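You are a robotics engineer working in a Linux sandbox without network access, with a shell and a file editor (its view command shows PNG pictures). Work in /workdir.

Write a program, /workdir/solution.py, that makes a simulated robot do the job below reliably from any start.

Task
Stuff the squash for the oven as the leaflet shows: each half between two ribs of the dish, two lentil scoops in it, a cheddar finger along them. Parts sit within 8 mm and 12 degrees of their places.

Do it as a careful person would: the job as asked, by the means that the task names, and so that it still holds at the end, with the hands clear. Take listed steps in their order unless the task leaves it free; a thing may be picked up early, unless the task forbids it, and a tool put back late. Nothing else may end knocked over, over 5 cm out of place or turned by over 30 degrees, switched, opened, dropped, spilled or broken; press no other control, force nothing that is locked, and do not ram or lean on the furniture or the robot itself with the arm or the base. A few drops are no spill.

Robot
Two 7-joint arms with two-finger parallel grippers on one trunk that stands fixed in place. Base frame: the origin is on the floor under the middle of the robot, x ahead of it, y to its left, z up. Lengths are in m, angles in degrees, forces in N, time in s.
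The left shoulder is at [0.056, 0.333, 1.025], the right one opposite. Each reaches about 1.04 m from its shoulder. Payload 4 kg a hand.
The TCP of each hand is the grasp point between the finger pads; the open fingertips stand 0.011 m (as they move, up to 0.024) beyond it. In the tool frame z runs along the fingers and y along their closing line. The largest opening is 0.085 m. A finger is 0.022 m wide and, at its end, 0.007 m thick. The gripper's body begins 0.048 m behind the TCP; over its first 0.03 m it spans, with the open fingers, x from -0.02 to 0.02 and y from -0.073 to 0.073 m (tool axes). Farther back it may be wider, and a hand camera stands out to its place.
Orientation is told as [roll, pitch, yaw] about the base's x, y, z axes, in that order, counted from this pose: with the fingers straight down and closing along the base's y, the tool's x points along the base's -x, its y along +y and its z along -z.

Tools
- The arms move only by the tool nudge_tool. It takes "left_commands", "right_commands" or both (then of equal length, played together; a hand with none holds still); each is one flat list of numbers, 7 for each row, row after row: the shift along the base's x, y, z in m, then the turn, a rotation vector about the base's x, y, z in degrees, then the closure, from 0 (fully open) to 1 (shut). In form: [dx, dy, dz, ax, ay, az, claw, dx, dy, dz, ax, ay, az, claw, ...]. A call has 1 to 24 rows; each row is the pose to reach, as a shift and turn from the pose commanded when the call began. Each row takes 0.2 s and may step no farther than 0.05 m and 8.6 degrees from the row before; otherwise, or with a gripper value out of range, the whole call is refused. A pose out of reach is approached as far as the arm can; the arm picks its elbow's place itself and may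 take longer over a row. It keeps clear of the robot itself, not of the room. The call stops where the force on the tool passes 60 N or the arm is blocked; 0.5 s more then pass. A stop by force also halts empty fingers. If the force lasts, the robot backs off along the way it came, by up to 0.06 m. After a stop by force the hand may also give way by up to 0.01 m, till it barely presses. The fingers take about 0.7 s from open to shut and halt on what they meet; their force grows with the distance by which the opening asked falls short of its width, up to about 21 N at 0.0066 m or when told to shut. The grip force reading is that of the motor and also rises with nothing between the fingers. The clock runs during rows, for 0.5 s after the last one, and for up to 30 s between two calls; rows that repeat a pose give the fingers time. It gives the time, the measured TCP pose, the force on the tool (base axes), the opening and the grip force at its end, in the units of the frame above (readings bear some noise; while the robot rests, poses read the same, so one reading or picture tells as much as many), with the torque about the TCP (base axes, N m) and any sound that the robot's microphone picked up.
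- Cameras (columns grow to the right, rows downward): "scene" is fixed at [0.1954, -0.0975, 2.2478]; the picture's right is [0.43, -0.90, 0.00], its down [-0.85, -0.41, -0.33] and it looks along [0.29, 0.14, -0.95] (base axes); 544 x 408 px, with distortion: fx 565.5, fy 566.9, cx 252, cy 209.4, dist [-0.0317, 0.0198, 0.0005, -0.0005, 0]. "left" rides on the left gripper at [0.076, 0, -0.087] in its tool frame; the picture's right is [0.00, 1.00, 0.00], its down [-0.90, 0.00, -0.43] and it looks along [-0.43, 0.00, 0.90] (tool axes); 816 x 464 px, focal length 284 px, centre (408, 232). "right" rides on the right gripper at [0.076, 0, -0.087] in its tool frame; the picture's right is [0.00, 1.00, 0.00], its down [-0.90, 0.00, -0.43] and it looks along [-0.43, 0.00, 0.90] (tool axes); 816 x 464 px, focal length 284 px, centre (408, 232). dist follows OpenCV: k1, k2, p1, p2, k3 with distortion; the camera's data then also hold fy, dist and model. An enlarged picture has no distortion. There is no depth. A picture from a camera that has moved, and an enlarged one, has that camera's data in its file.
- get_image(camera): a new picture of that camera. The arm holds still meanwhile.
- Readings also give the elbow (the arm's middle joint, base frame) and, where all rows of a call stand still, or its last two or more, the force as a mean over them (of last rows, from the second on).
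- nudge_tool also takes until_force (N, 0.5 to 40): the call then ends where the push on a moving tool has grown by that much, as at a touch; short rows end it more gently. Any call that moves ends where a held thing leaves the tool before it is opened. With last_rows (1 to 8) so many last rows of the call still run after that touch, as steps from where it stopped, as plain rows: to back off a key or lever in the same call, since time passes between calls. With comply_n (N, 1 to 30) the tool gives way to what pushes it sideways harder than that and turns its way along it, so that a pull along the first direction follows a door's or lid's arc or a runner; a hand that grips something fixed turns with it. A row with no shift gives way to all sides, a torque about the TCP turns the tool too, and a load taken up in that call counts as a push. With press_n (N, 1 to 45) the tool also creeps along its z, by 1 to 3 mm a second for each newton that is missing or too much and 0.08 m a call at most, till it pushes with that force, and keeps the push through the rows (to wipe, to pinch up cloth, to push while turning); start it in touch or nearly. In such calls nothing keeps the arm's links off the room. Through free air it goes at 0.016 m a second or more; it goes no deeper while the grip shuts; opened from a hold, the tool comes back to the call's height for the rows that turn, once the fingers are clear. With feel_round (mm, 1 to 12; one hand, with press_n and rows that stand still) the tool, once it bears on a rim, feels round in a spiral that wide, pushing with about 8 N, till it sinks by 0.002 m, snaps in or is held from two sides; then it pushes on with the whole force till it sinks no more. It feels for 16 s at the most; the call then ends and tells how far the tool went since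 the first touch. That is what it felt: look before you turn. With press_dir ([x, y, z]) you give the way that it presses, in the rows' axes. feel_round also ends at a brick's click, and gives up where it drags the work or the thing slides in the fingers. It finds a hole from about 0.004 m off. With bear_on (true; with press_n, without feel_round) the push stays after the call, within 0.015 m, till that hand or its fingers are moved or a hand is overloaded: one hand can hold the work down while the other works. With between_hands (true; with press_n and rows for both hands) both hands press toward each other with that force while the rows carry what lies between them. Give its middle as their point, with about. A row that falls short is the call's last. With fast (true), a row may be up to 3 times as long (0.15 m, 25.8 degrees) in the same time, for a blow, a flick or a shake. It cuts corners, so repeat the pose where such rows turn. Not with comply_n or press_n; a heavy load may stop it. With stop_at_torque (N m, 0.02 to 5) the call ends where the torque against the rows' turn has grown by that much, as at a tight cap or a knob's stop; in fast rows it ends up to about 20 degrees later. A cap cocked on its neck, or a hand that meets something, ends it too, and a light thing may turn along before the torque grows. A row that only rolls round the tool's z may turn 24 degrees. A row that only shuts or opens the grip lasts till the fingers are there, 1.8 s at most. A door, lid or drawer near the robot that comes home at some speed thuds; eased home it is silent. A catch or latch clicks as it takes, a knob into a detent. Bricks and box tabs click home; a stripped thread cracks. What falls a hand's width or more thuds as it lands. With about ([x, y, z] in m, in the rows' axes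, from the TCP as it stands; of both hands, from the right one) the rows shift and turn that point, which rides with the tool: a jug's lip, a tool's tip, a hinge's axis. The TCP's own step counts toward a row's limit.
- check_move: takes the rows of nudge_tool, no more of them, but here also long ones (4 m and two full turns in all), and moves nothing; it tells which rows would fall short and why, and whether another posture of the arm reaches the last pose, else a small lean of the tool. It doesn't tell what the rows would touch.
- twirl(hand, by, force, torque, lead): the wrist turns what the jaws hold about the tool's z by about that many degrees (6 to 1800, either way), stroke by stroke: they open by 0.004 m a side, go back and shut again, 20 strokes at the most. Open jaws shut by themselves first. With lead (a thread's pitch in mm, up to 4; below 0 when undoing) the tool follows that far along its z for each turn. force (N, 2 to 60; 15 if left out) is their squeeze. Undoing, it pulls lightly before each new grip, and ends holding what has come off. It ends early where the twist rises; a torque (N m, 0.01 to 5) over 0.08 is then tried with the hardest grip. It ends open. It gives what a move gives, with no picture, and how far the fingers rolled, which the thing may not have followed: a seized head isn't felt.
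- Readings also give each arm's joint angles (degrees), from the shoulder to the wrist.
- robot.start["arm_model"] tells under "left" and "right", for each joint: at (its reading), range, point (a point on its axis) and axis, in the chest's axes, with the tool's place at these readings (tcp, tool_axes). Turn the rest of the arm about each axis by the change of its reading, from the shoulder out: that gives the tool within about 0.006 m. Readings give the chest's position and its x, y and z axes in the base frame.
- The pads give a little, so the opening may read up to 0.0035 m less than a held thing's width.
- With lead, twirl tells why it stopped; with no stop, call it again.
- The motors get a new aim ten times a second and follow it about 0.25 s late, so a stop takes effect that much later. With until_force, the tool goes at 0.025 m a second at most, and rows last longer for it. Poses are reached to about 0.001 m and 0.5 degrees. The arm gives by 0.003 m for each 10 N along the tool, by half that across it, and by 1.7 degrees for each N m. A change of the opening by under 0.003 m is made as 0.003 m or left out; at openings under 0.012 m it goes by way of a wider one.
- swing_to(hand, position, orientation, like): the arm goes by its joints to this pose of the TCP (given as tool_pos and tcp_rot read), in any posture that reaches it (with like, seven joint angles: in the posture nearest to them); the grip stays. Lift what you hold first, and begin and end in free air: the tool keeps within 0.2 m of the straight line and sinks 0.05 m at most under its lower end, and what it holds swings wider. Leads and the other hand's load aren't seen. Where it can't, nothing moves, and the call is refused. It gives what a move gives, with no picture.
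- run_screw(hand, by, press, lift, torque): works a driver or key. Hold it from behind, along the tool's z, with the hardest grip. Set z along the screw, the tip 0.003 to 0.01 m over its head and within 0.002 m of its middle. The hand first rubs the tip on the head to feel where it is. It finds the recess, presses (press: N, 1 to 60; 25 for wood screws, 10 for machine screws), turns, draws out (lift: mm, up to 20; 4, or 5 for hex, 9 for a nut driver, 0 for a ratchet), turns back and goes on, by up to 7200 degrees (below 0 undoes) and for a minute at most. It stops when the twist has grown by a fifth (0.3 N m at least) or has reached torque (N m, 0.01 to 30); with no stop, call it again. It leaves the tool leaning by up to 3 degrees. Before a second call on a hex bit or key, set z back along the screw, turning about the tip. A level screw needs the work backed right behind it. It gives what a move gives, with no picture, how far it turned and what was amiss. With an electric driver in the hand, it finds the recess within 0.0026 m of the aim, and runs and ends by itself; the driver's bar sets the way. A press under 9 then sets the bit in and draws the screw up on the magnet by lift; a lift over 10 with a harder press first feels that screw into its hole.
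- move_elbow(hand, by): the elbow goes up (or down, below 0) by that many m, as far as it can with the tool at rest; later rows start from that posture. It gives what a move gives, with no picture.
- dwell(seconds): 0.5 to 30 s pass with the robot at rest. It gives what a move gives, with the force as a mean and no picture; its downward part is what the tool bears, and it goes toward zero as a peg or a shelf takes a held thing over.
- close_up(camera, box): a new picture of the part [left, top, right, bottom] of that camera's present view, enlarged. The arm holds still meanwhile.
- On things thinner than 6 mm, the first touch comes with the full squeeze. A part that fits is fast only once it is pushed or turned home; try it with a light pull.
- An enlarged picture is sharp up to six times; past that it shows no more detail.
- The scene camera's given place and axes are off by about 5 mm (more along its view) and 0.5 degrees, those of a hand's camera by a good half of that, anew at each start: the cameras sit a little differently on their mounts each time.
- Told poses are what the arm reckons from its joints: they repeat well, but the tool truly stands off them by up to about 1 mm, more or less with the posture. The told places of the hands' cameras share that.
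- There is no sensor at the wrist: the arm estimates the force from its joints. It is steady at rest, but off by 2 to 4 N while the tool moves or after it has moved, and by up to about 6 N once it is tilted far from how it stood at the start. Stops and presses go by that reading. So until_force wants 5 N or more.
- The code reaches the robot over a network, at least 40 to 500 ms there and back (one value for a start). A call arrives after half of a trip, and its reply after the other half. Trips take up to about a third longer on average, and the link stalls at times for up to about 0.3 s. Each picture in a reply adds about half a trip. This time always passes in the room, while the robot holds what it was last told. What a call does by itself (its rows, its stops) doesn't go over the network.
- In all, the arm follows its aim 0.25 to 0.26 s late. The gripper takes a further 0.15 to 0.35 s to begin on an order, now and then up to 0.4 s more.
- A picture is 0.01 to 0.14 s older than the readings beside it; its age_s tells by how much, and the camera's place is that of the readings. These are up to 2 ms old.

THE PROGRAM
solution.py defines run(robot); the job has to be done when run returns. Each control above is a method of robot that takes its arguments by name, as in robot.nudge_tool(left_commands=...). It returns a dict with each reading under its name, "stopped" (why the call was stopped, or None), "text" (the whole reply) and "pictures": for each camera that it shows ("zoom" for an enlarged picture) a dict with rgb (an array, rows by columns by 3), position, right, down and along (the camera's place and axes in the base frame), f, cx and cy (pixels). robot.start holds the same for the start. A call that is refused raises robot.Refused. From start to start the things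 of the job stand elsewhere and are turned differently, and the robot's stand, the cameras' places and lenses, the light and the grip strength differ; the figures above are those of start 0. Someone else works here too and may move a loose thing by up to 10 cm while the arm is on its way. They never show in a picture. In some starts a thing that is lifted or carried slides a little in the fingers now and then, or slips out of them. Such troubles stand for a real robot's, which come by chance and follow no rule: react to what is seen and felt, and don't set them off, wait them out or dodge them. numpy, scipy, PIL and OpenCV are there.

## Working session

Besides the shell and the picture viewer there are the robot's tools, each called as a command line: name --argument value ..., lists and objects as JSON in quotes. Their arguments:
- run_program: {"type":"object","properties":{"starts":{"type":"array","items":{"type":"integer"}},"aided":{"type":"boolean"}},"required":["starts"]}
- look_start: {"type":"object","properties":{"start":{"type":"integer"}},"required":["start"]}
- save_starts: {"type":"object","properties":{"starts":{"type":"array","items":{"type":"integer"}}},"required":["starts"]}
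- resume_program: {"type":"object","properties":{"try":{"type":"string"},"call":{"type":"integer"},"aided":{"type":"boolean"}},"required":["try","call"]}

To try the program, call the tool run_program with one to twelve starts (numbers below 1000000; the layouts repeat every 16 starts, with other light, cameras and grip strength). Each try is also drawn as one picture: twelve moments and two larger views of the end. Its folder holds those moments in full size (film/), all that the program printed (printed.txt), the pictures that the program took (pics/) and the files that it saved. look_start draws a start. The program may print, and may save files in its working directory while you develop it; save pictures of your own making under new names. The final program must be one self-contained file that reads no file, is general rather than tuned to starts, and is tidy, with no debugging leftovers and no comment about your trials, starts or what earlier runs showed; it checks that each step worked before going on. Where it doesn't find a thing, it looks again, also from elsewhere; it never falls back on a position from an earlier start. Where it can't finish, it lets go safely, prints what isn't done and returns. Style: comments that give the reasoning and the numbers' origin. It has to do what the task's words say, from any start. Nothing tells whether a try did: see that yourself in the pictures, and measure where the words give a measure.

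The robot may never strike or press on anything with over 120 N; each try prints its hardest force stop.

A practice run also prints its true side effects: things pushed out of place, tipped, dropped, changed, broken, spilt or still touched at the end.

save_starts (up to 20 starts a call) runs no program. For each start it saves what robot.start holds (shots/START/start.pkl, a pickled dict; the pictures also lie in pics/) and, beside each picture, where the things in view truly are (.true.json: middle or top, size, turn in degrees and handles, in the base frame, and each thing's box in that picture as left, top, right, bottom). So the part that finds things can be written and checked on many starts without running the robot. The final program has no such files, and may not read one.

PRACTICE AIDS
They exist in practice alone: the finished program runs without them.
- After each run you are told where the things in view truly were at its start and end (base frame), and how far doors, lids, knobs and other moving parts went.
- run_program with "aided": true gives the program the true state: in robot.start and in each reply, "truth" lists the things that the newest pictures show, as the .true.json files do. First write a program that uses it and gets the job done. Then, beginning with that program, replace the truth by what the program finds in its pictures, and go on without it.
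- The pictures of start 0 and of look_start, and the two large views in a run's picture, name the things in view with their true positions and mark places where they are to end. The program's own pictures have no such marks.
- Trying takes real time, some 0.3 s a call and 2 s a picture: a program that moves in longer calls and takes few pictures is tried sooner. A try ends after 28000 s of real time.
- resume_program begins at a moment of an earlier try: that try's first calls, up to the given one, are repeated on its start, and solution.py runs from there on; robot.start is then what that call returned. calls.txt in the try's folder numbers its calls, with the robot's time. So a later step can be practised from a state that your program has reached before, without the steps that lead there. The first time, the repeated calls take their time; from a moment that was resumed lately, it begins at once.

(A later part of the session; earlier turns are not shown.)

```bash
cd /workdir && ls -la . dev && wc -l dev/main.py && sed -n 1,420p dev/main.py
```

```text
.:
total 84
drwxr-xr-x  7 agent agent  4096 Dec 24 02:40 .
drwxr-xr-x 22 root  root   4096 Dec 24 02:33 ..
drwxr-xr-x  2 agent agent  4096 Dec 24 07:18 dev
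drwxr-xr-x  2 agent agent  4096 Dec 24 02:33 pics
drwxr-xr-x 60 agent agent  4096 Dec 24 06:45 runs
drwxr-xr-x 18 agent agent  4096 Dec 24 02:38 shots
-rw-r--r--  1 agent agent 56716 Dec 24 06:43 solution.py
drwxr-xr-x  3 agent agent  4096 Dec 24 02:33 start0

dev:
total 352
drwxr-xr-x 2 agent agent  4096 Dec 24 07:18 .
drwxr-xr-x 7 agent agent  4096 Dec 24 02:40 ..
-rw-r--r-- 1 agent agent   777 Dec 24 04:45 data.py
-rw-r--r-- 1 agent agent   757 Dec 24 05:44 drop.py
-rw-r--r-- 1 agent agent  1758 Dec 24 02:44 e1.py
-rw-r--r-- 1 agent agent  2575 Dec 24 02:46 e2.py
-rw-r--r-- 1 agent agent  3912 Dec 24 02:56 e3.py
-rw-r--r-- 1 agent agent  1671 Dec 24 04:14 e4.py
-rw-r--r-- 1 agent agent   937 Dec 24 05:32 e5.py
-rw-r--r-- 1 agent agent  2308 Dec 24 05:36 ev.py
-rw-r--r-- 1 agent agent  1884 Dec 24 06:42 ex.py
-rw-r--r-- 1 agent agent  1049 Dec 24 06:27 fake.py
-rw-r--r-- 1 agent agent   722 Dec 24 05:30 gf.py
-rw-r--r-- 1 agent agent   622 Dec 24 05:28 jl.py
-rwxr-xr-x 1 agent agent   363 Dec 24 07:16 lg.sh
-rw-r--r-- 1 agent agent  3971 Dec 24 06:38 log.py
-rw-r--r-- 1 agent agent 52208 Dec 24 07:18 main.py
-rw-r--r-- 1 agent agent 31835 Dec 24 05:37 main_v1.py
-rw-r--r-- 1 agent agent 33402 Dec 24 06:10 main_v2.py
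-rw-r--r-- 1 agent agent 33784 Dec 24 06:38 main_v2b.py
-rw-r--r-- 1 agent agent 51518 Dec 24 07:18 main_v3a.py
-rw-r--r-- 1 agent agent  2613 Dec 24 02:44 mot.py
-rw-r--r-- 1 agent agent  9387 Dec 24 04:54 per.py
-rw-r--r-- 1 agent agent  9387 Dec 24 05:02 per_old.py
-rw-r--r-- 1 agent agent  1024 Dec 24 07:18 pl.py
-rw-r--r-- 1 agent agent  2486 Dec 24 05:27 px.py
-rw-r--r-- 1 agent agent  1499 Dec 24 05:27 px2.py
-rw-r--r-- 1 agent agent  2192 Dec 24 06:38 rp.py
-rw-r--r-- 1 agent agent  2780 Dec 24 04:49 scatter.py
-rw-r--r-- 1 agent agent   479 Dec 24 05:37 show.py
-rw-r--r-- 1 agent agent  1165 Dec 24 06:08 slips.py
-rw-r--r-- 1 agent agent  1227 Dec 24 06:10 stress.py
-rw-r--r-- 1 agent agent  2674 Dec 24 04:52 t1.py
-rw-r--r-- 1 agent agent  2502 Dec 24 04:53 t2.py
-rw-r--r-- 1 agent agent  1050 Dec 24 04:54 t3.py
-rw-r--r-- 1 agent agent   627 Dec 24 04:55 t4.py
-rw-r--r-- 1 agent agent  1888 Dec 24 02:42 util.py
1005 dev/main.py
"""Stuff three squash halves in the leaflet's order: the halves go between the ribs of the
dish, then two lentil scoops into each, then a cheddar finger along each pair.

Everything is found with the hand cameras. A colour map per kind of thing gives rough places,
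and the outline of a small 3-D model is then drawn onto the picture's edges. Each part is looked
at before it is gripped, while it is held over its place, and after it is let go. Whenever a
look disagrees with the plan, the whole board is surveyed anew and the work goes on from what
is really there. A part that lies askew is first laid on the free board, right way up.

Lengths are in m and angles in degrees, in the base frame unless told otherwise.
"""
from dataclasses import dataclass, replace
from functools import lru_cache
from itertools import combinations, product

import cv2
import numpy as np
from scipy.spatial.transform import Rotation as Rot

UP = np.array([0.0, 0.0, 1.0])


def turn(degrees, axis='z'):
    return Rot.from_euler(axis, degrees, degrees=True)


def fold(degrees):
    """The angle within +-90: every thing here looks the same after half a turn."""
    return (degrees + 90) % 180 - 90


def ramp(value, low, high):
    """A soft threshold that goes from 0 at low to 1 at high."""
    return np.clip((value - low) / (high - low), 0, 1)


# ------------------------------------------------------------------------------- the things

def oval(a, b, z, power=2.0):
    """A level ring with half axes a and b; a power over 2 makes its ends blunter."""
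    t = np.linspace(0, 2 * np.pi, 48, endpoint=False)
    r = (abs(np.cos(t)) ** power + abs(np.sin(t)) ** power) ** (-1 / power)
    return np.c_[a * r * np.cos(t), b * r * np.sin(t), np.full(len(t), z)]


def oblong(a, b, z, corner):
    """A level ring with half sides a and b and rounded corners."""
    t = np.radians([90 * quarter + d for quarter in range(4) for d in (1, 23, 45, 67, 89)])
    c, s = np.cos(t), np.sin(t)
    return np.c_[np.sign(c) * (a - corner) + corner * c, np.sign(s) * (b - corner) + corner * s,
                 np.full(len(t), z)]


@dataclass(eq=False)
class Kind:
    """A kind of thing. Heights count from its underside."""
    name: str
    bodies: list            # convex bodies, each a list of rings with the widest one first
    height: float = 0.0
    footprint: tuple = ()   # half length, half width, corner radius
    hollow: tuple = ()      # the same for the room inside it, and the height of its floor
    count: int = 0          # how many the leaflet calls for
    seat: float = 0.0       # its underside above the board, once it is in its place
    width: float = 0.0      # between the pads
    waist: float = 0.0      # the height at which the pads bear on it
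    low: float = 0.0        # the height down to which the fingers reach
    leans: tuple = ()       # leans of the fingers from the vertical, the best first
    rolls: tuple = ()       # how it may lie after a fall: turns about its x

    def __post_init__(self):
        self.ring = self.bodies[0][0] - self.height / 2 * UP
        self.clouds = [np.concatenate(rings) - self.height / 2 * UP for rings in self.bodies]


# The sizes are measured in the hand cameras' pictures, the widths with the gripper. In its
# place each thing has its x pointing away from the robot.
DISH = Kind('dish', [[oblong(0.0845, 0.1355, 0.026, 0.017)]], 0.026,
            footprint=(0.085, 0.137, 0.018), hollow=(0.077, 0.129, 0.010, 0.005))
# A half is gripped at its rim, with the fingers ending above the 6 mm ribs. A lean of 30 makes
# the hand's camera look straight down and keeps the wrist within reach at the far slot.
HALF = Kind('squash half',
            [[oval(a, b, z, 2.7) for a, b, z in ((0.0615, 0.027, 0.031), (0.0615, 0.0272, 0.022),
                                                 (0.053, 0.019, 0.010), (0.042, 0.011, 0))]], 0.031,
            footprint=(0.0625, 0.028, 0.026), hollow=(0.038, 0.018, 0.017, 0.014), count=3, seat=0.005,
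            width=0.056, waist=0.0255, low=0.012, leans=(30, 38, 20), rolls=(0, 25, -25, 55, -55))
# A scoop is a dome on a flat base.
SCOOP = Kind('lentil scoop',
             [[oval(r, r, z) for r, z in ((0.0162, 0.013), (0.0132, 0), (0.0152, 0.003), (0.016, 0.007),
                                          (0.0157, 0.018), (0.0144, 0.022), (0.0115, 0.0253), (0.008, 0.027))]],
             0.027, footprint=(0.016, 0.016, 0.016), count=6, seat=0.017,
             width=0.0307, waist=0.0135, low=0.004, leans=(30, 38, 20), rolls=(45, 90, 135))
# The cheddar is so flat that only steep fingers get a good part of their pads onto it.
CHEDDAR = Kind('cheddar finger', [[oblong(0.0348, 0.0138, z, 0.001) for z in (0.010, 0)]], 0.010,
               footprint=(0.035, 0.014, 0.001), count=3, seat=0.044,
               width=0.0283, waist=0.005, low=0.0012, leans=(10, 18, 26, 34), rolls=(0, 45, -45, 90))
# The two pads of the open gripper in the tool frame, by which a hand's camera is calibrated.
PADS = Kind('pads', [[oblong(0.011, 0.0188, side * y, 0.003)[:, [0, 2, 1]] + [0, 0, 0.011 - 0.0188]
                      for y in (0.0425, 0.0445)] for side in (1, -1)])

PARTS = (HALF, SCOOP, CHEDDAR)    # in the leaflet's order
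SLOTS = (-0.0825, 0.0, 0.0825)    # the middles between the pairs of ribs, along the dish
SCOOP_SPOTS = (-0.018, 0.017)     # along a half: side by side in its hollow, 3 mm apart
ASKEW = 9                         # a tilt or turn from here on is put right; the task allows 12


@dataclass(eq=False)
class Thing:
    """A thing, or a place for one. pos is its middle."""
    kind: Kind
    pos: np.ndarray
    rot: Rot
    seen: float = 0.0       # the share of its outline that was in view
    match: float = 0.0      # the share of that which lay on an edge of the right colour
    snug: float = 0.0       # a finer measure of the same, to choose between two poses
    slant: float = np.inf   # of the steepest view of it (see View.slant)

    @property
    def yaw(self):
        x = self.rot.apply([1, 0, 0])
        return fold(np.degrees(np.arctan2(x[1], x[0])))

    @property
    def tilt(self):
        return np.degrees(np.arccos(np.clip(self.rot.apply(UP)[2], -1, 1)))

    @property
    def points(self):
        return self.at(self.kind.clouds[0])

    @property
    def top(self):
        return self.points[:, 2].max()

    @property
    def bottom(self):
        return self.pos[2] - self.kind.height / 2 if self.kind is DISH else self.points[:, 2].min()

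    def at(self, points):
        return self.pos + self.rot.apply(points)

    def local(self, points):
        return turn(-self.yaw).apply(points - self.pos)

    def off(self, other):
        return np.linalg.norm((self.pos - other.pos)[:2])

    def outside(self, points, shape=None):
        """How far the points lie outside its footprint, seen from above."""
        a, b, corner = shape or self.kind.footprint
        q = abs(self.local(points)[..., :2]) - [a - corner, b - corner]
        return np.linalg.norm(np.maximum(q, 0), axis=-1) + np.minimum(q.max(-1), 0) - corner

    def surface(self, points, margin):
        """The height of its surface under each point, were it wider by margin all round."""
        height = np.where(self.outside(points) < margin, self.top, 0)
        if self.kind.hollow and self.tilt < ASKEW:
            *shape, floor = self.kind.hollow
            height[self.outside(points, shape) < -margin] = self.bottom + floor
        return height


# ------------------------------------------------------------------------------ the gripper

FULL_OPENING = 0.085
CAMERA = np.array([0.076, 0, -0.087])                # its told place in the tool frame
DOWN = Rot.from_matrix(np.diag([-1.0, 1.0, -1.0]))   # the tool's axes at roll = pitch = yaw = 0


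def attitude(heading, lean):
    """The fingers point down and, by lean, toward the heading; the camera is on that side."""
    return turn(heading + 180) * turn(lean, 'y') * DOWN


def finger_tip(gap):
    """How far the tips stand beyond the TCP: they swing on links, from the told 0.011 to 0.024."""
    return 0.011 + np.sqrt(0.0575 ** 2 - (0.037 - (FULL_OPENING - gap) / 2) ** 2) - 0.044


def gripper_blocks(gap):
    """Convex blocks round the pads, links and palm, from the told sizes and the camera's view."""
    g, t = gap / 2, finger_tip(gap)
    pad = [(0.011, g, t), (0.011, g + 0.007, t), (0.011, g, t - 0.038), (0.011, g + 0.013, t - 0.038),
           (0.008, g + 0.011, t - 0.008)]
    link = [(0.019, g + 0.001, t - 0.046), (0.012, g + 0.02, t - 0.036), (0.018, g + 0.04, t - 0.066),
            (0.02, 0.07, -0.085), (0.02, 0.008, -0.085)]
    palm = [(0.022, 0, -0.054), (0.022, 0.035, -0.054), (0.038, 0, -0.08), (0.038, 0.045, -0.08)]
    return [np.array([(sx * x, sy * y, z) for x, y, z in block for sx in (1, -1)])
            for block in (pad, link, palm) for sy in (1, -1)]


@lru_cache
def gripper_points(*gaps):
    """Points on the fingers at these openings, and round the camera, to check clearances with."""
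    fingers = [a + share * (b - a) for gap in gaps for block in gripper_blocks(gap)[:4]
               for a, b in combinations(block, 2) for share in (0, 0.25, 0.5, 0.75, 1)]
    return np.unique(np.round(fingers + [CAMERA + [0.02, y, 0] for y in (-0.03, 0.03)], 5), axis=0)


# ----------------------------------------------------------------------------------- seeing

def white_of(rgb):
    """The colour of the white tablecloth: of the bright, greyish pixels it is the bluest."""
    px = cv2.GaussianBlur(rgb.astype(np.float32), (0, 0), 1.5).reshape(-1, 3)
    high, low = px.max(1), px.min(1)
    px = px[(high < 245) & (high > 100) & (low > 0.7 * high)]
    if len(px) < 500:
        return np.full(3, 190.0)
    blue = px[:, 2] / px[:, 1]
    cloth = px[(blue >= np.percentile(blue, 70)) & (px[:, 1] >= np.percentile(px[:, 1], 30))]
    return np.median(cloth / cloth[:, 1:2], 0) * np.percentile(px[:, 1], 75)


class View:
    """A picture with its camera, and for each kind a map of how well the colour suits it."""

    def __init__(self, picture, origin, white, blocks=()):
        self.origin = origin
        self.axes = np.array([picture['right'], picture['down'], picture['along']], float)
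        self.f = picture['f']
        self.centre = np.array([picture['cx'], picture['cy']]) - 0.5
        self.rgb = cv2.GaussianBlur(picture['rgb'].astype(np.float32), (0, 0), 0.9) / np.float32(white)
        # With the cloth as white, the parts differ in hue (0 red, 1 yellow) and in richness:
        # lentils are red-brown and richer than the walnut, squash is rich yellow, cheddar pale
        # yellow, and the dish is a slightly green grey. The limits lie between their colours.
        r, g, b = np.moveaxis(self.rgb, -1, 0)
        chroma = r - b
        hue = (g - b + 0.03) / np.maximum(chroma, 0.02)
        rich = chroma + chroma / np.maximum(r, 0.02)
        coloured, yellow = ramp(chroma, 0.10, 0.20), ramp(hue, 0.52, 0.60)
        pale = ramp(rich, 0.42, 0.52) * ramp(rich, 1.15, 0.95)
        cheese = ramp(chroma, 0.09, 0.16) * ramp(hue + 0.3 * rich, 0.89, 0.99) * pale
        greenish = ramp(1 - (r + b) / (2 * g + 0.001), -0.025, 0.02)
        self.maps = {
            HALF: coloured * yellow * ramp(hue, 0.95, 0.87) * ramp(rich, 0.85, 1.1),
            SCOOP: coloured * (1 - yellow) * ramp(hue, 0.22, 0.30) * ramp(rich - 3 * hue, -0.8, -0.55),
            # The blurred edge of a half is pale yellow too, but thin.
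            CHEDDAR: cv2.morphologyEx(cheese, cv2.MORPH_OPEN, np.ones((3, 3), np.uint8)),
            DISH: greenish * ramp(g, 0.3, 0.45) * ramp(chroma, 0.3, 0.2),
            PADS: ramp(chroma, 0.2, 0.12) * ramp(g, 0.42, 0.28),
        }
        self.clear = np.ones(r.shape, np.float32)   # 0 where the gripper hides the room
        for block in blocks:
            cv2.fillConvexPoly(self.clear, cv2.convexHull(self.project(block).astype(np.int32)), 0)

    def slant(self, thing):
        """The tangent of the ray's angle from the vertical: the sideways error per error in height."""
        ray = thing.pos - self.origin
        return np.linalg.norm(ray[:2]) / max(-ray[2], 0.001)

    def depth(self, points):
        return np.maximum((points - self.origin) @ self.axes[2], 0.005)

    def project(self, points):
        return self.centre + self.f * ((points - self.origin) @ self.axes[:2].T) / self.depth(points)[..., None]

    def plan(self, image, middle, extent, cell):
        """The image redrawn as a ground plan at the height of middle, with the x and y of its cells."""
        xs, ys = (m + np.arange(-e, e, cell) for m, e in zip(middle, extent))
        grid = np.stack(np.meshgrid(xs, ys, [middle[2]], indexing='ij'), -1)[:, :, 0]
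        return sample(image, self.project(grid)), xs, ys

    def smooth(self, scoop):
        """Whether a scoop shows its base. Glinting lentils make the blue of its dome vary by 0.2
        or so at their own scale (1 to 3 mm), the bare base by a third of that."""
        patch = self.plan(self.rgb[..., 2], scoop.pos + 0.012 * UP, (0.012, 0.012), 0.0005)[0]
        grain = abs(patch - cv2.GaussianBlur(patch, (0, 0), 2.5))[6:-6, 6:-6]
        return np.percentile(grain, 80) < 0.115 * patch.mean()


def sample(image, uv):
    uv = uv.astype(np.float32)
    return cv2.remap(image, uv[..., 0], uv[..., 1], cv2.INTER_LINEAR)


def outline(view, points, count=90):
    """Evenly spread spots on a convex body's outline, with their outward normals in the picture."""
    uv = view.project(points)
    loop = cv2.convexHull(uv.astype(np.float32), returnPoints=False).ravel()
    loop = np.r_[loop, loop[0]]
    steps = np.diff(uv[loop], axis=0)
    lengths = np.linalg.norm(steps, axis=1) + 1e-9
    way = np.r_[0, np.cumsum(lengths)]
    marks = (np.arange(count) + 0.5) * way[-1] / count
    side = np.searchsorted(way, marks) - 1
    share = ((marks - way[side]) / lengths[side])[:, None]
    spots = points[loop[side]] * (1 - share) + points[loop[side + 1]] * share
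    return spots, steps[side][:, ::-1] * [1, -1] / lengths[side, None]


def edges(view, kind, points, reach):
    """Seek the true edge across the outline, within reach: where the kind's colour ends and the
    picture changes most sharply. Gives for each spot its place, the direction that moves it
    outward, how far out the edge lies, how sure that is, whether it is in view, and a pixel's size.
    """
    spots, normals = outline(view, points)
    pixel = view.depth(spots) / view.f
    span = np.clip(reach / pixel.mean(), 2, 40)
    offsets = np.arange(-int(2 * span) - 6, int(2 * span) + 7) * 0.5   # half pixels, 3 px to spare
    middle = len(offsets) // 2
    uv = view.project(spots)[:, None] + offsets[:, None] * normals[:, None]
    own, rgb, clear = sample(view.maps[kind], uv), sample(view.rgb, uv), sample(view.clear, uv)
    step = (own[:, :-12] + own[:, 2:-10] - own[:, 10:-2] - own[:, 12:]) / 2 * clear[:, :-12] * clear[:, 12:]
    sharp = np.linalg.norm(rgb[:, 5:-7] - rgb[:, 7:-5], axis=2)
    offsets = offsets[6:-6]
    score = np.maximum(step, 0) * sharp * np.exp(-0.5 * (offsets / span) ** 2)
    best = score.argmax(1)
    near = (abs(offsets - offsets[best, None]) < 1.1) * score ** 2
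    miss = (near @ offsets) / (near.sum(1) + 1e-12) * pixel
    weight = ramp(step[np.arange(len(best)), best], 0.15, 0.6)
    ray = (uv[:, middle] - view.centre) / view.f
    push = np.c_[normals, -(normals * ray).sum(1)] @ view.axes
    return spots, push, miss, weight, clear[:, middle - 6:middle + 7].min(1) > 0.5, pixel


def fit(start, views, height=0.0003, tilt=0.1, spin=30, reach=0.008):
    """Move a thing until its outline lies on the edges in these views, by robust least squares.
    height, tilt and spin tell how far it may well be from the start; by default it lies level.
    """
    thing = replace(start)
    stiffness = 1 / np.r_[0.03, 0.03, height, np.radians([tilt, tilt, spin])] ** 2
    for reach in np.geomspace(reach, 0.002, 6):
        found = [edges(view, thing.kind, thing.at(cloud), reach) for view in views for cloud in thing.kind.clouds]
        spots, push, miss, weight, visible, pixel = (np.concatenate(part) for part in zip(*found))
        rows = np.c_[push, np.cross(spots - thing.pos, push)]
        moved = np.r_[thing.pos - start.pos, (thing.rot * start.rot.inv()).as_rotvec()]
        change = np.zeros(6)
        for _ in range(3):
            w = weight / (1 + ((miss - rows @ change) / (0.35 * reach)) ** 2) / (2 * pixel) ** 2
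            change = np.linalg.solve((rows.T * w) @ rows + np.diag(stiffness), (rows.T * w) @ miss - stiffness * moved)
        thing.pos, thing.rot = thing.pos + change[:3], Rot.from_rotvec(change[3:]) * thing.rot
    miss, weight = abs(miss - rows @ change), weight * visible / max(visible.sum(), 1)
    thing.seen = visible.mean()
    thing.match = weight @ (miss < 0.001 + 0.7 * pixel)   # the models are good to about 1 mm
    thing.snug = weight @ np.exp(-0.5 * (miss / 0.0008) ** 2)
    thing.slant = min(view.slant(thing) for view in views)
    return thing


def fit_freely(start, views):
    """The fit for a thing that may lie at any height and tilt."""
    return fit(fit(start, views, height=0.02, tilt=20, reach=0.015), views, height=0.02, tilt=20)


def candidates(view, kind, middle, extent, yaws, cell=0.002):
    """Rough places for a level thing at the height of middle: where a ground plan has the kind's
    colour in a band just inside its widest ring, but not in a band just outside."""
    plan, xs, ys = view.plan(view.maps[kind] * view.clear, middle + kind.ring[0, 2] * UP, extent, cell)
    radius = int(np.linalg.norm(kind.ring[:, :2], axis=1).max() / cell) + 6
    disc = cv2.getStructuringElement(cv2.MORPH_ELLIPSE, (9, 9))
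    scores = []
    for yaw in yaws:
        body = np.zeros((2 * radius + 1,) * 2, np.uint8)
        corners = turn(yaw).apply(kind.ring)[:, 1::-1] / cell + radius
        cv2.fillConvexPoly(body, np.round(corners * 16).astype(np.int32), 1, shift=4)
        inner, outer = body - cv2.erode(body, disc), cv2.dilate(body, disc) - body
        template = np.float32(inner / inner.sum() - outer / outer.sum())
        scores.append(cv2.filter2D(plan, -1, template, borderType=cv2.BORDER_CONSTANT))
    best, which = np.max(scores, 0), np.argmax(scores, 0)
    found = []
    while best.max() > 0.35 and len(found) < 12:   # a third of the band lets half-hidden things pass
        i, j = np.unravel_index(best.argmax(), best.shape)
        found.append(Thing(kind, np.array([xs[i], ys[j], middle[2]]), turn(yaws[which[i, j]])))
        cv2.circle(best, (int(j), int(i)), int(1.5 * min(kind.footprint[:2]) / cell), 0, -1)
    return found


def distinct(things):
    """The things without those that repeat an earlier one."""
    kept = []
    for thing in things:
        if not any(other.kind is thing.kind and other.outside(thing.pos) < 0.004 for other in kept):
            kept.append(thing)
    return kept


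class Scene:
    """What is known of the board and the things on it."""

    def __init__(self):
        self.level, self.levels = 0.76, []   # the board's top: a table's usual height until it is measured
        self.dish = None
        self.area = None                     # the dish as first seen: it marks the middle of the board
        self.things = []

    def locate_dish(self, view):
        found = [fit(self.dish, [view], height=0.01)] if self.dish else []
        if not found or found[0].match < 0.75:
            # Sought over all of the table that the arms reach.
            middle = np.array([0.66, view.origin[1], self.level + DISH.height / 2])
            guesses = candidates(view, DISH, middle, [0.26, 0.5], np.arange(-90, 90, 4))
            found += [fit(guess, [view], height=0.01, reach=0.012) for guess in guesses[:3]]
        found = [dish for dish in found if dish.match > 0.55 and dish.seen > 0.3 and abs(dish.bottom - self.level) < 0.03]
        if not found:
            return False
        dish = max(found, key=lambda dish: dish.match * dish.seen)
        if self.dish is None:
            self.area, self.level = dish, dish.bottom
        dish.pos[2] = self.level + DISH.height / 2
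        if self.dish and (dish.off(self.dish) > 0.005 or abs(fold(dish.yaw - self.dish.yaw)) > 3):
            swing = turn(fold(dish.yaw - self.dish.yaw))   # it was moved, and all that is in it too
            for thing in filter(self.in_dish, self.things):
                thing.pos, thing.rot = dish.pos + swing.apply(thing.pos - self.dish.pos), swing * thing.rot
        self.dish = dish
        return True

    def in_dish(self, thing):
        return self.dish.outside(thing.pos) < 0

    def of(self, kind):
        return [thing for thing in self.things if thing.kind is kind]

    def covered(self, thing):
        return thing.kind is SCOOP and any(
            cheddar.outside(thing.pos) < 0.008 and cheddar.top > thing.top for cheddar in self.of(CHEDDAR))

    def resting(self, kind, spot, yaw, inside):
        """A thing that lies level at this spot, on the board or on its seat in the dish."""
        return Thing(kind, np.r_[spot[:2], self.level + inside * kind.seat + kind.height / 2], turn(yaw))

    def fit_level(self, guess, views):
```

```bash
cd /workdir && sed -n 420,760p dev/main.py
```

```text
    def fit_level(self, guess, views):
        return fit(self.resting(guess.kind, guess.pos, guess.yaw, self.in_dish(guess)), views)

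    def possible(self, thing):
        """Between the table, 0.01 under the board, and the top of a stuffed half."""
        return -0.02 < thing.bottom - self.level < 0.07

    def refine(self, guess, view):
        """The pose from one view. A free fit suits anything a little better, so it pays 0.2."""
        level = self.fit_level(guess, [view])
        if level.match > (0.55 if guess.kind is SCOOP else 0.8):   # shadow hides a scoop's edge in a half
            return level
        free = fit_freely(guess, [view])
        free.match -= 0.2
        return free if free.match > level.match and self.possible(free) else level

    def examine(self, guess, views):
        """The pose from several views, tried from each way that the thing may have fallen."""
        kind = guess.kind
        views = sorted(views, key=lambda view: view.slant(guess))[:4]
        views = views[:1] + [view for view in views[1:] if view.slant(guess) < 0.8]
        best = self.fit_level(guess, views)
        if best.match < 0.92:
            yaws = range(0, 360, 45) if kind is SCOOP else [guess.yaw]
            starts = [replace(guess, rot=turn(yaw) * turn(roll, 'x')) for yaw in yaws for roll in kind.rolls]
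            free = max((fit_freely(start, views) for start in starts), key=lambda thing: thing.snug)
            if free.snug > 1.2 * best.snug and self.possible(free):   # freedom alone gains up to a tenth
                best = free
        # A scoop that stands on an end has much the same outline either way up.
        if kind is SCOOP and abs(best.tilt - 90) > 55 and (best.tilt > 90) != views[0].smooth(best):
            best.rot = best.rot * turn(180, 'x')
        return best

    def guesses(self, kind, view):
        """Candidates on the 0.24 x 0.8 board and 0.1 round it, and in the dish."""
        yaws = [0] if kind is SCOOP else np.arange(-90, 90, 10)
        for inside, spot, extent in ((False, self.area.pos - [0.025, 0, 0], [0.195, 0.52]),
                                     (True, self.dish.pos, [0.18, 0.18])):
            for guess in candidates(view, kind, self.resting(kind, spot, 0, inside).pos, extent, yaws):
                if self.in_dish(guess) == inside and view.slant(guess) < 1:
                    yield guess

    def update(self, view):
        """Take in a view. It overrules what is known of a thing only where it shows it about as steeply."""
        found = [self.refine(guess, view) for kind in PARTS for guess in self.guesses(kind, view)]
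        kept, found = [], [thing for thing in found if thing.match > 0.55 and thing.seen > 0.45]
        for thing in self.things:
            if self.covered(thing) or view.slant(thing) > np.clip(thing.slant, 0.35, 0.6):
                kept.append(thing)
                continue
            again = self.refine(thing, view)
            if again.seen < 0.45:
                kept.append(thing)
            elif again.match > 0.4:
                found.append(again)
        self.things = distinct(kept + sorted(found, key=lambda thing: -thing.match))

    def search(self, kind, views):
        """Try harder for a missing part: it may lie on its edge or lean on something."""
        for view in views:
            for guess in self.guesses(kind, view):
                if len(self.of(kind)) < kind.count and all(t.outside(guess.pos) > 0.004 for t in self.of(kind)):
                    thing = self.examine(guess, views)
                    if thing.match > 0.55 and thing.seen > 0.45:
                        self.things = distinct(self.things + [thing])

    def places(self, kind):
        """Where this kind belongs. The filling goes by the halves as they really lie."""
        seats = [self.resting(HALF, self.dish.at([0, y, 0]), self.dish.yaw, True) for y in SLOTS]
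        if kind is HALF:
            return seats
        halves = [self.occupant(seat) or seat for seat in seats]
        return [self.resting(kind, half.at([x, 0, 0]), half.yaw, True)
                for half in halves for x in (SCOOP_SPOTS if kind is SCOOP else (0,))]

    def occupant(self, place):
        """The part that sits well in this place: the task's 8 mm less the error of a look."""
        for thing in self.of(place.kind):
            aligned = thing.kind is SCOOP or abs(fold(thing.yaw - place.yaw)) < ASKEW
            if aligned and thing.tilt < ASKEW and thing.off(place) < (0.007 if thing.kind is SCOOP else 0.006):
                return thing
        return None

    def open_places(self, kind):
        return [place for place in self.places(kind) if self.occupant(place) is None]

    def stage(self):
        """The first kind in the leaflet's order that isn't all in place."""
        return next((kind for kind in PARTS if self.open_places(kind)), None)

    def lift(self, points, obstacles, margin):
        """By how much the points must rise to pass 0.001 over the obstacles, and over the leaflet,
        whose foot stands 0.12 behind the dish's middle and which leans back by over 30 degrees."""
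        leaflet = self.level + (self.area.local(points)[:, 0] - 0.115) / 0.6
        surface = np.max([leaflet] + [obstacle.surface(points, margin) for obstacle in obstacles], 0)
        return max(0, (surface + 0.001 - points[:, 2]).max())


# ----------------------------------------------------------------------------------- moving

class Hand:
    """One arm with its gripper and camera. Moves tell whether they arrived."""

    def __init__(self, robot, side):
        self.robot, self.side, self.reply = robot, side, robot.start
        self.sign = 1 if side == 'left' else -1
        self.opening, self.resting = FULL_OPENING, False
        self.mount, self.white = CAMERA, None

    def reading(self, name):
        return self.reply[f'{self.side}_{name}']

    @property
    def pos(self):
        return np.array(self.reading('tool_pos'), float)

    @property
    def rot(self):
        return Rot.from_euler('xyz', self.reading('tcp_rot'), degrees=True) * DOWN

    def play(self, poses, **options):
        for first in range(0, len(poses), 24):
            part = poses[first:first + 24]
            here, back = self.pos, self.rot.inv()
            rows = [float(value) for pos, rot in part for value in
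                    (*(pos - here), *(rot * back).as_rotvec(degrees=True), 1 - self.opening / FULL_OPENING)]
            try:
                self.reply = self.robot.nudge_tool(**{f'{self.side}_commands': rows}, **options)
            except self.robot.Refused as refusal:
                print(f'The {self.side} arm refused a move: {refusal}')
                return False
            pos, rot = part[-1]
            if (self.reply['stopped'] or np.linalg.norm(pos - self.pos) > 0.005
                    or np.degrees((rot * self.rot.inv()).magnitude()) > 3):
                return False
        return True

    def move(self, *waypoints, step=0.035, **options):
        """Straight lines in rows well within the allowed 0.05 and 8.6 degrees, and one to settle."""
        self.resting = False
        poses = [(self.pos, self.rot)]
        for pos, rot in waypoints:
            start, start_rot = poses[-1]
            shift, swing = np.asarray(pos) - start, (rot * start_rot.inv()).as_rotvec()
            count = int(np.ceil(max(np.linalg.norm(shift) / step, np.degrees(np.linalg.norm(swing)) / 5.5)))
            poses += [(start + shift * i / count, Rot.from_rotvec(swing * i / count) * start_rot)
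                      for i in range(1, count + 1)]
        return self.play(poses[1:] + poses[-1:], **options)

    def rise(self, height, step=0.02):
        return self.pos[2] > height - 0.002 or self.move((np.r_[self.pos[:2], height], self.rot), step=step)

    def travel(self, pos, rot, height, opening=None):
        """Up to the height, across and down. The fingers change only once they are clear."""
        if not self.rise(height):
            return False
        self.opening = opening or self.opening
        return self.move((np.r_[pos[:2], max(pos[2], height)], rot), (pos, rot))

    def lower(self, pos, rot):
        """Straight down, ending at a touch (8 N, twice the reading's error). Gives the way left."""
        if np.linalg.norm((pos - self.pos)[:2]) > 0.002:
            self.move((np.r_[pos[:2], max(pos[2], self.pos[2])], rot), step=0.01)
        self.move((pos, rot), step=0.005, until_force=8)
        return np.linalg.norm(pos - self.pos)

    def grip(self, opening):
        self.opening = min(opening, FULL_OPENING)
        return self.play([(self.pos, self.rot)] * 3)

    def holds(self):
        return self.reading('finger_force') > 0.8 and self.reading('finger_gap') > self.opening + 0.0004

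    def take_hold(self, width):
        """Grip gently: 0.0066 under the width gives 21 N, so 0.0027 gives about 8. With less
        than 0.002 the gripper doesn't hold steady, so then it opens and tries narrower."""
        wide, ask = self.opening, width - 0.0027
        for _ in range(4):
            self.grip(ask)
            gap = self.reading('finger_gap')
            if self.holds() and ask + 0.0017 < gap < width + 0.002:
                return True
            self.grip(wide)
            if gap > width:   # something else is between the fingers as well
                return False
            ask = gap - 0.0025
        return False

    def reaches(self, pos, rot):
        """By the arm model the wrist is 0.3095 behind the TCP, on 0.734 of arm from the shoulder."""
        return np.linalg.norm(pos - rot.apply([0, 0, 0.3095]) - [0.06, self.sign * 0.333, 1.025]) < 0.72

    def flip(self):
        """Half a turn, toward the middle of the last joint's range. The camera is then on the
        far side, where leaning the fingers outward makes it look straight down."""
        axis = self.robot.start['arm_model'][self.side]['axis'][6]
        quarter = turn(-90 * np.copysign(1, self.reading('joint angles')[6] * axis[2]))
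        self.move((self.pos, quarter * self.rot), (self.pos, quarter * quarter * self.rot))

    def rest(self):
        """Out to its own side, clear of the other arm, and unwound if its joints have drifted."""
        if self.resting:
            return
        pos, rot = np.array([0.5, self.sign * 0.55, 1.05]), attitude(0, 10)
        if not self.travel(pos, rot, 0.95, FULL_OPENING) or max(np.abs(self.reading('joint angles')[:5:2])) > 90:
            try:
                self.reply = self.robot.swing_to(
                    hand=self.side, position=pos.tolist(), like=[0, 30, 0, 90, 0, 50, 0],
                    orientation=(rot * DOWN.inv()).as_euler('xyz', degrees=True).tolist())
            except self.robot.Refused as refusal:
                print(f'The {self.side} arm refused to unwind: {refusal}')
        self.resting = True

    def picture(self):
        return self.robot.get_image(camera=self.side)['pictures'][self.side]

    def view(self, picture, masked=True):
        gap = min(self.reading('finger_gap'), FULL_OPENING)
        blocks = [self.pos + self.rot.apply(block) for block in gripper_blocks(gap)]
        return View(picture, self.pos + self.rot.apply(self.mount), self.white, blocks if masked else ())

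    def look(self):
        return self.view(self.picture())

    def calibrate(self):
        """The camera sits some mm off its told place; where it sees the open pads tells by how much."""
        picture = self.picture()
        self.white = white_of(picture['rgb'])
        view, pos, rot = self.view(picture, masked=False), self.pos, self.rot
        guesses = [Thing(PADS, pos + rot.apply([x, 0, z]), rot) for x in (-0.004, 0.004) for z in (-0.008, 0, 0.008)]
        pads = max((fit(guess, [view], height=0.03, spin=0.1) for guess in guesses), key=lambda thing: thing.match)
        pads = fit(pads, [view], height=0.03, spin=0.1, reach=0.002)
        error = rot.inv().apply(pads.pos - pos)
        if pads.match < 0.55 or np.linalg.norm(error) > 0.02:
            return False
        self.mount = self.mount - error
        return True


# --------------------------------------------------------------------------------- the work

LEANS = (-10, 0, 10, 20, 30, 38, 55)   # all at which palm and camera stay clear of the board
LET_GO = 0.009                         # how much wider the fingers open; more would hit a neighbour
ROUNDS = 30                            # surveys at most; four are needed when nothing goes amiss


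@dataclass
class Grasp:
    hand: Hand
    heading: float
    lean: float
    end_lean: float       # the lean that brings the thing nearest to upright
    offset: np.ndarray    # the thing's middle in the tool frame
    width: float
    opening: float
    direct: bool          # whether the part can go straight to its place in this grasp

    def pose(self, pos, heading=None):
        rot = attitude(self.heading if heading is None else heading, self.lean)
        return pos - rot.apply(self.offset), rot


class Cook:
    def __init__(self, robot):
        self.left, self.right = Hand(robot, 'left'), Hand(robot, 'right')
        self.hand = self.left
        self.scene = Scene()
        self.missed = []   # things with the grasp that failed on them, to try another next time

    @property
    def safe_height(self):
        """For the TCP: the fingertips then clear a stuffed half, 0.054 high, by 0.02."""
        return self.scene.level + 0.10

    def use(self, hand):
        """Only one arm is over the board at a time."""
        (self.right if hand is self.left else self.left).rest()
        self.hand = hand
        return hand

    def prepare(self):
        for hand in (self.right, self.left):
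            hand.flip()
        for hand in (self.right, self.left):
            self.use(hand)
            # From here the camera sees the cloth and the dish, and the pads against the floor.
            for x, y in ((0.44, 0.0), (0.41, -0.06), (0.48, 0.05)):
                hand.travel(np.array([x, hand.sign * y, 1.05]), attitude(0, 30), self.safe_height)
                if hand.calibrate():
                    break

    def look_down(self, hand, spot, height):
        """A view from right above the spot; at this lean the camera is 0.045 ahead of the TCP."""
        pos = np.r_[spot[0] - 0.06, spot[1], self.scene.level + height]
        self.use(hand).travel(pos, attitude(0, 18), self.safe_height, FULL_OPENING)
        return hand.look()

    def dish_views(self):
        """Ever farther views in which to seek the dish."""
        yield self.look_down(self.hand, self.scene.dish.pos, 0.16) if self.scene.dish else self.hand.look()
        for y in (0.05, -0.05, -0.3, 0.3):
            yield self.look_down(self.left if y > 0 else self.right, [0.62, y], 0.3)

    def survey(self, again):
        """Find the dish and every part anew; the second time in a row, from other points."""
        scene = self.scene
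        overview = next((view for view in self.dish_views() if scene.locate_dish(view)), None)
        if overview is None:
            return False
        scene.things = [thing for thing in scene.things if scene.in_dish(thing)]
        views = [overview]
        for hand in sorted((self.left, self.right), key=lambda hand: hand is not self.hand):
            for y, height in ((0.17, 0.15), (0.29, 0.15), (0.41, 0.15)) if again else ((0.25, 0.23),):
                views.append(self.look_down(hand, scene.area.pos + [0, hand.sign * y, 0], height))
                scene.update(views[-1])
        if again or any(scene.in_dish(thing) for thing in scene.things):
            slots = []
            for seat in scene.places(HALF)[::-self.hand.sign]:
                slots.append(self.look_down(self.hand, seat.pos, 0.10))
                scene.update(slots[-1])
            scene.things = distinct([scene.examine(thing, slots) if scene.in_dish(thing) and not scene.covered(thing)
                                     else thing for thing in scene.things])
            views = slots + views
        if scene.stage():
            scene.search(scene.stage(), views)
        return True

    def misses(self, thing):
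        return [grasp for other, grasp in self.missed if other.kind is thing.kind and other.off(thing) < 0.01]

    def next_job(self, kind):
        """A part and its place (None: the board). Strays in the dish come first, then the parts
        nearest to it, so that none is carried over another. They fill the dish from the far
        end; the cheddar, which lies on both sides, goes to the slots in the order it lies in."""
        scene = self.scene

        def across(thing):
            return scene.dish.local(thing.pos)[1]

        placed = [scene.occupant(place) for place in scene.places(kind)]
        loose = [thing for thing in scene.of(kind) if thing not in placed]
```

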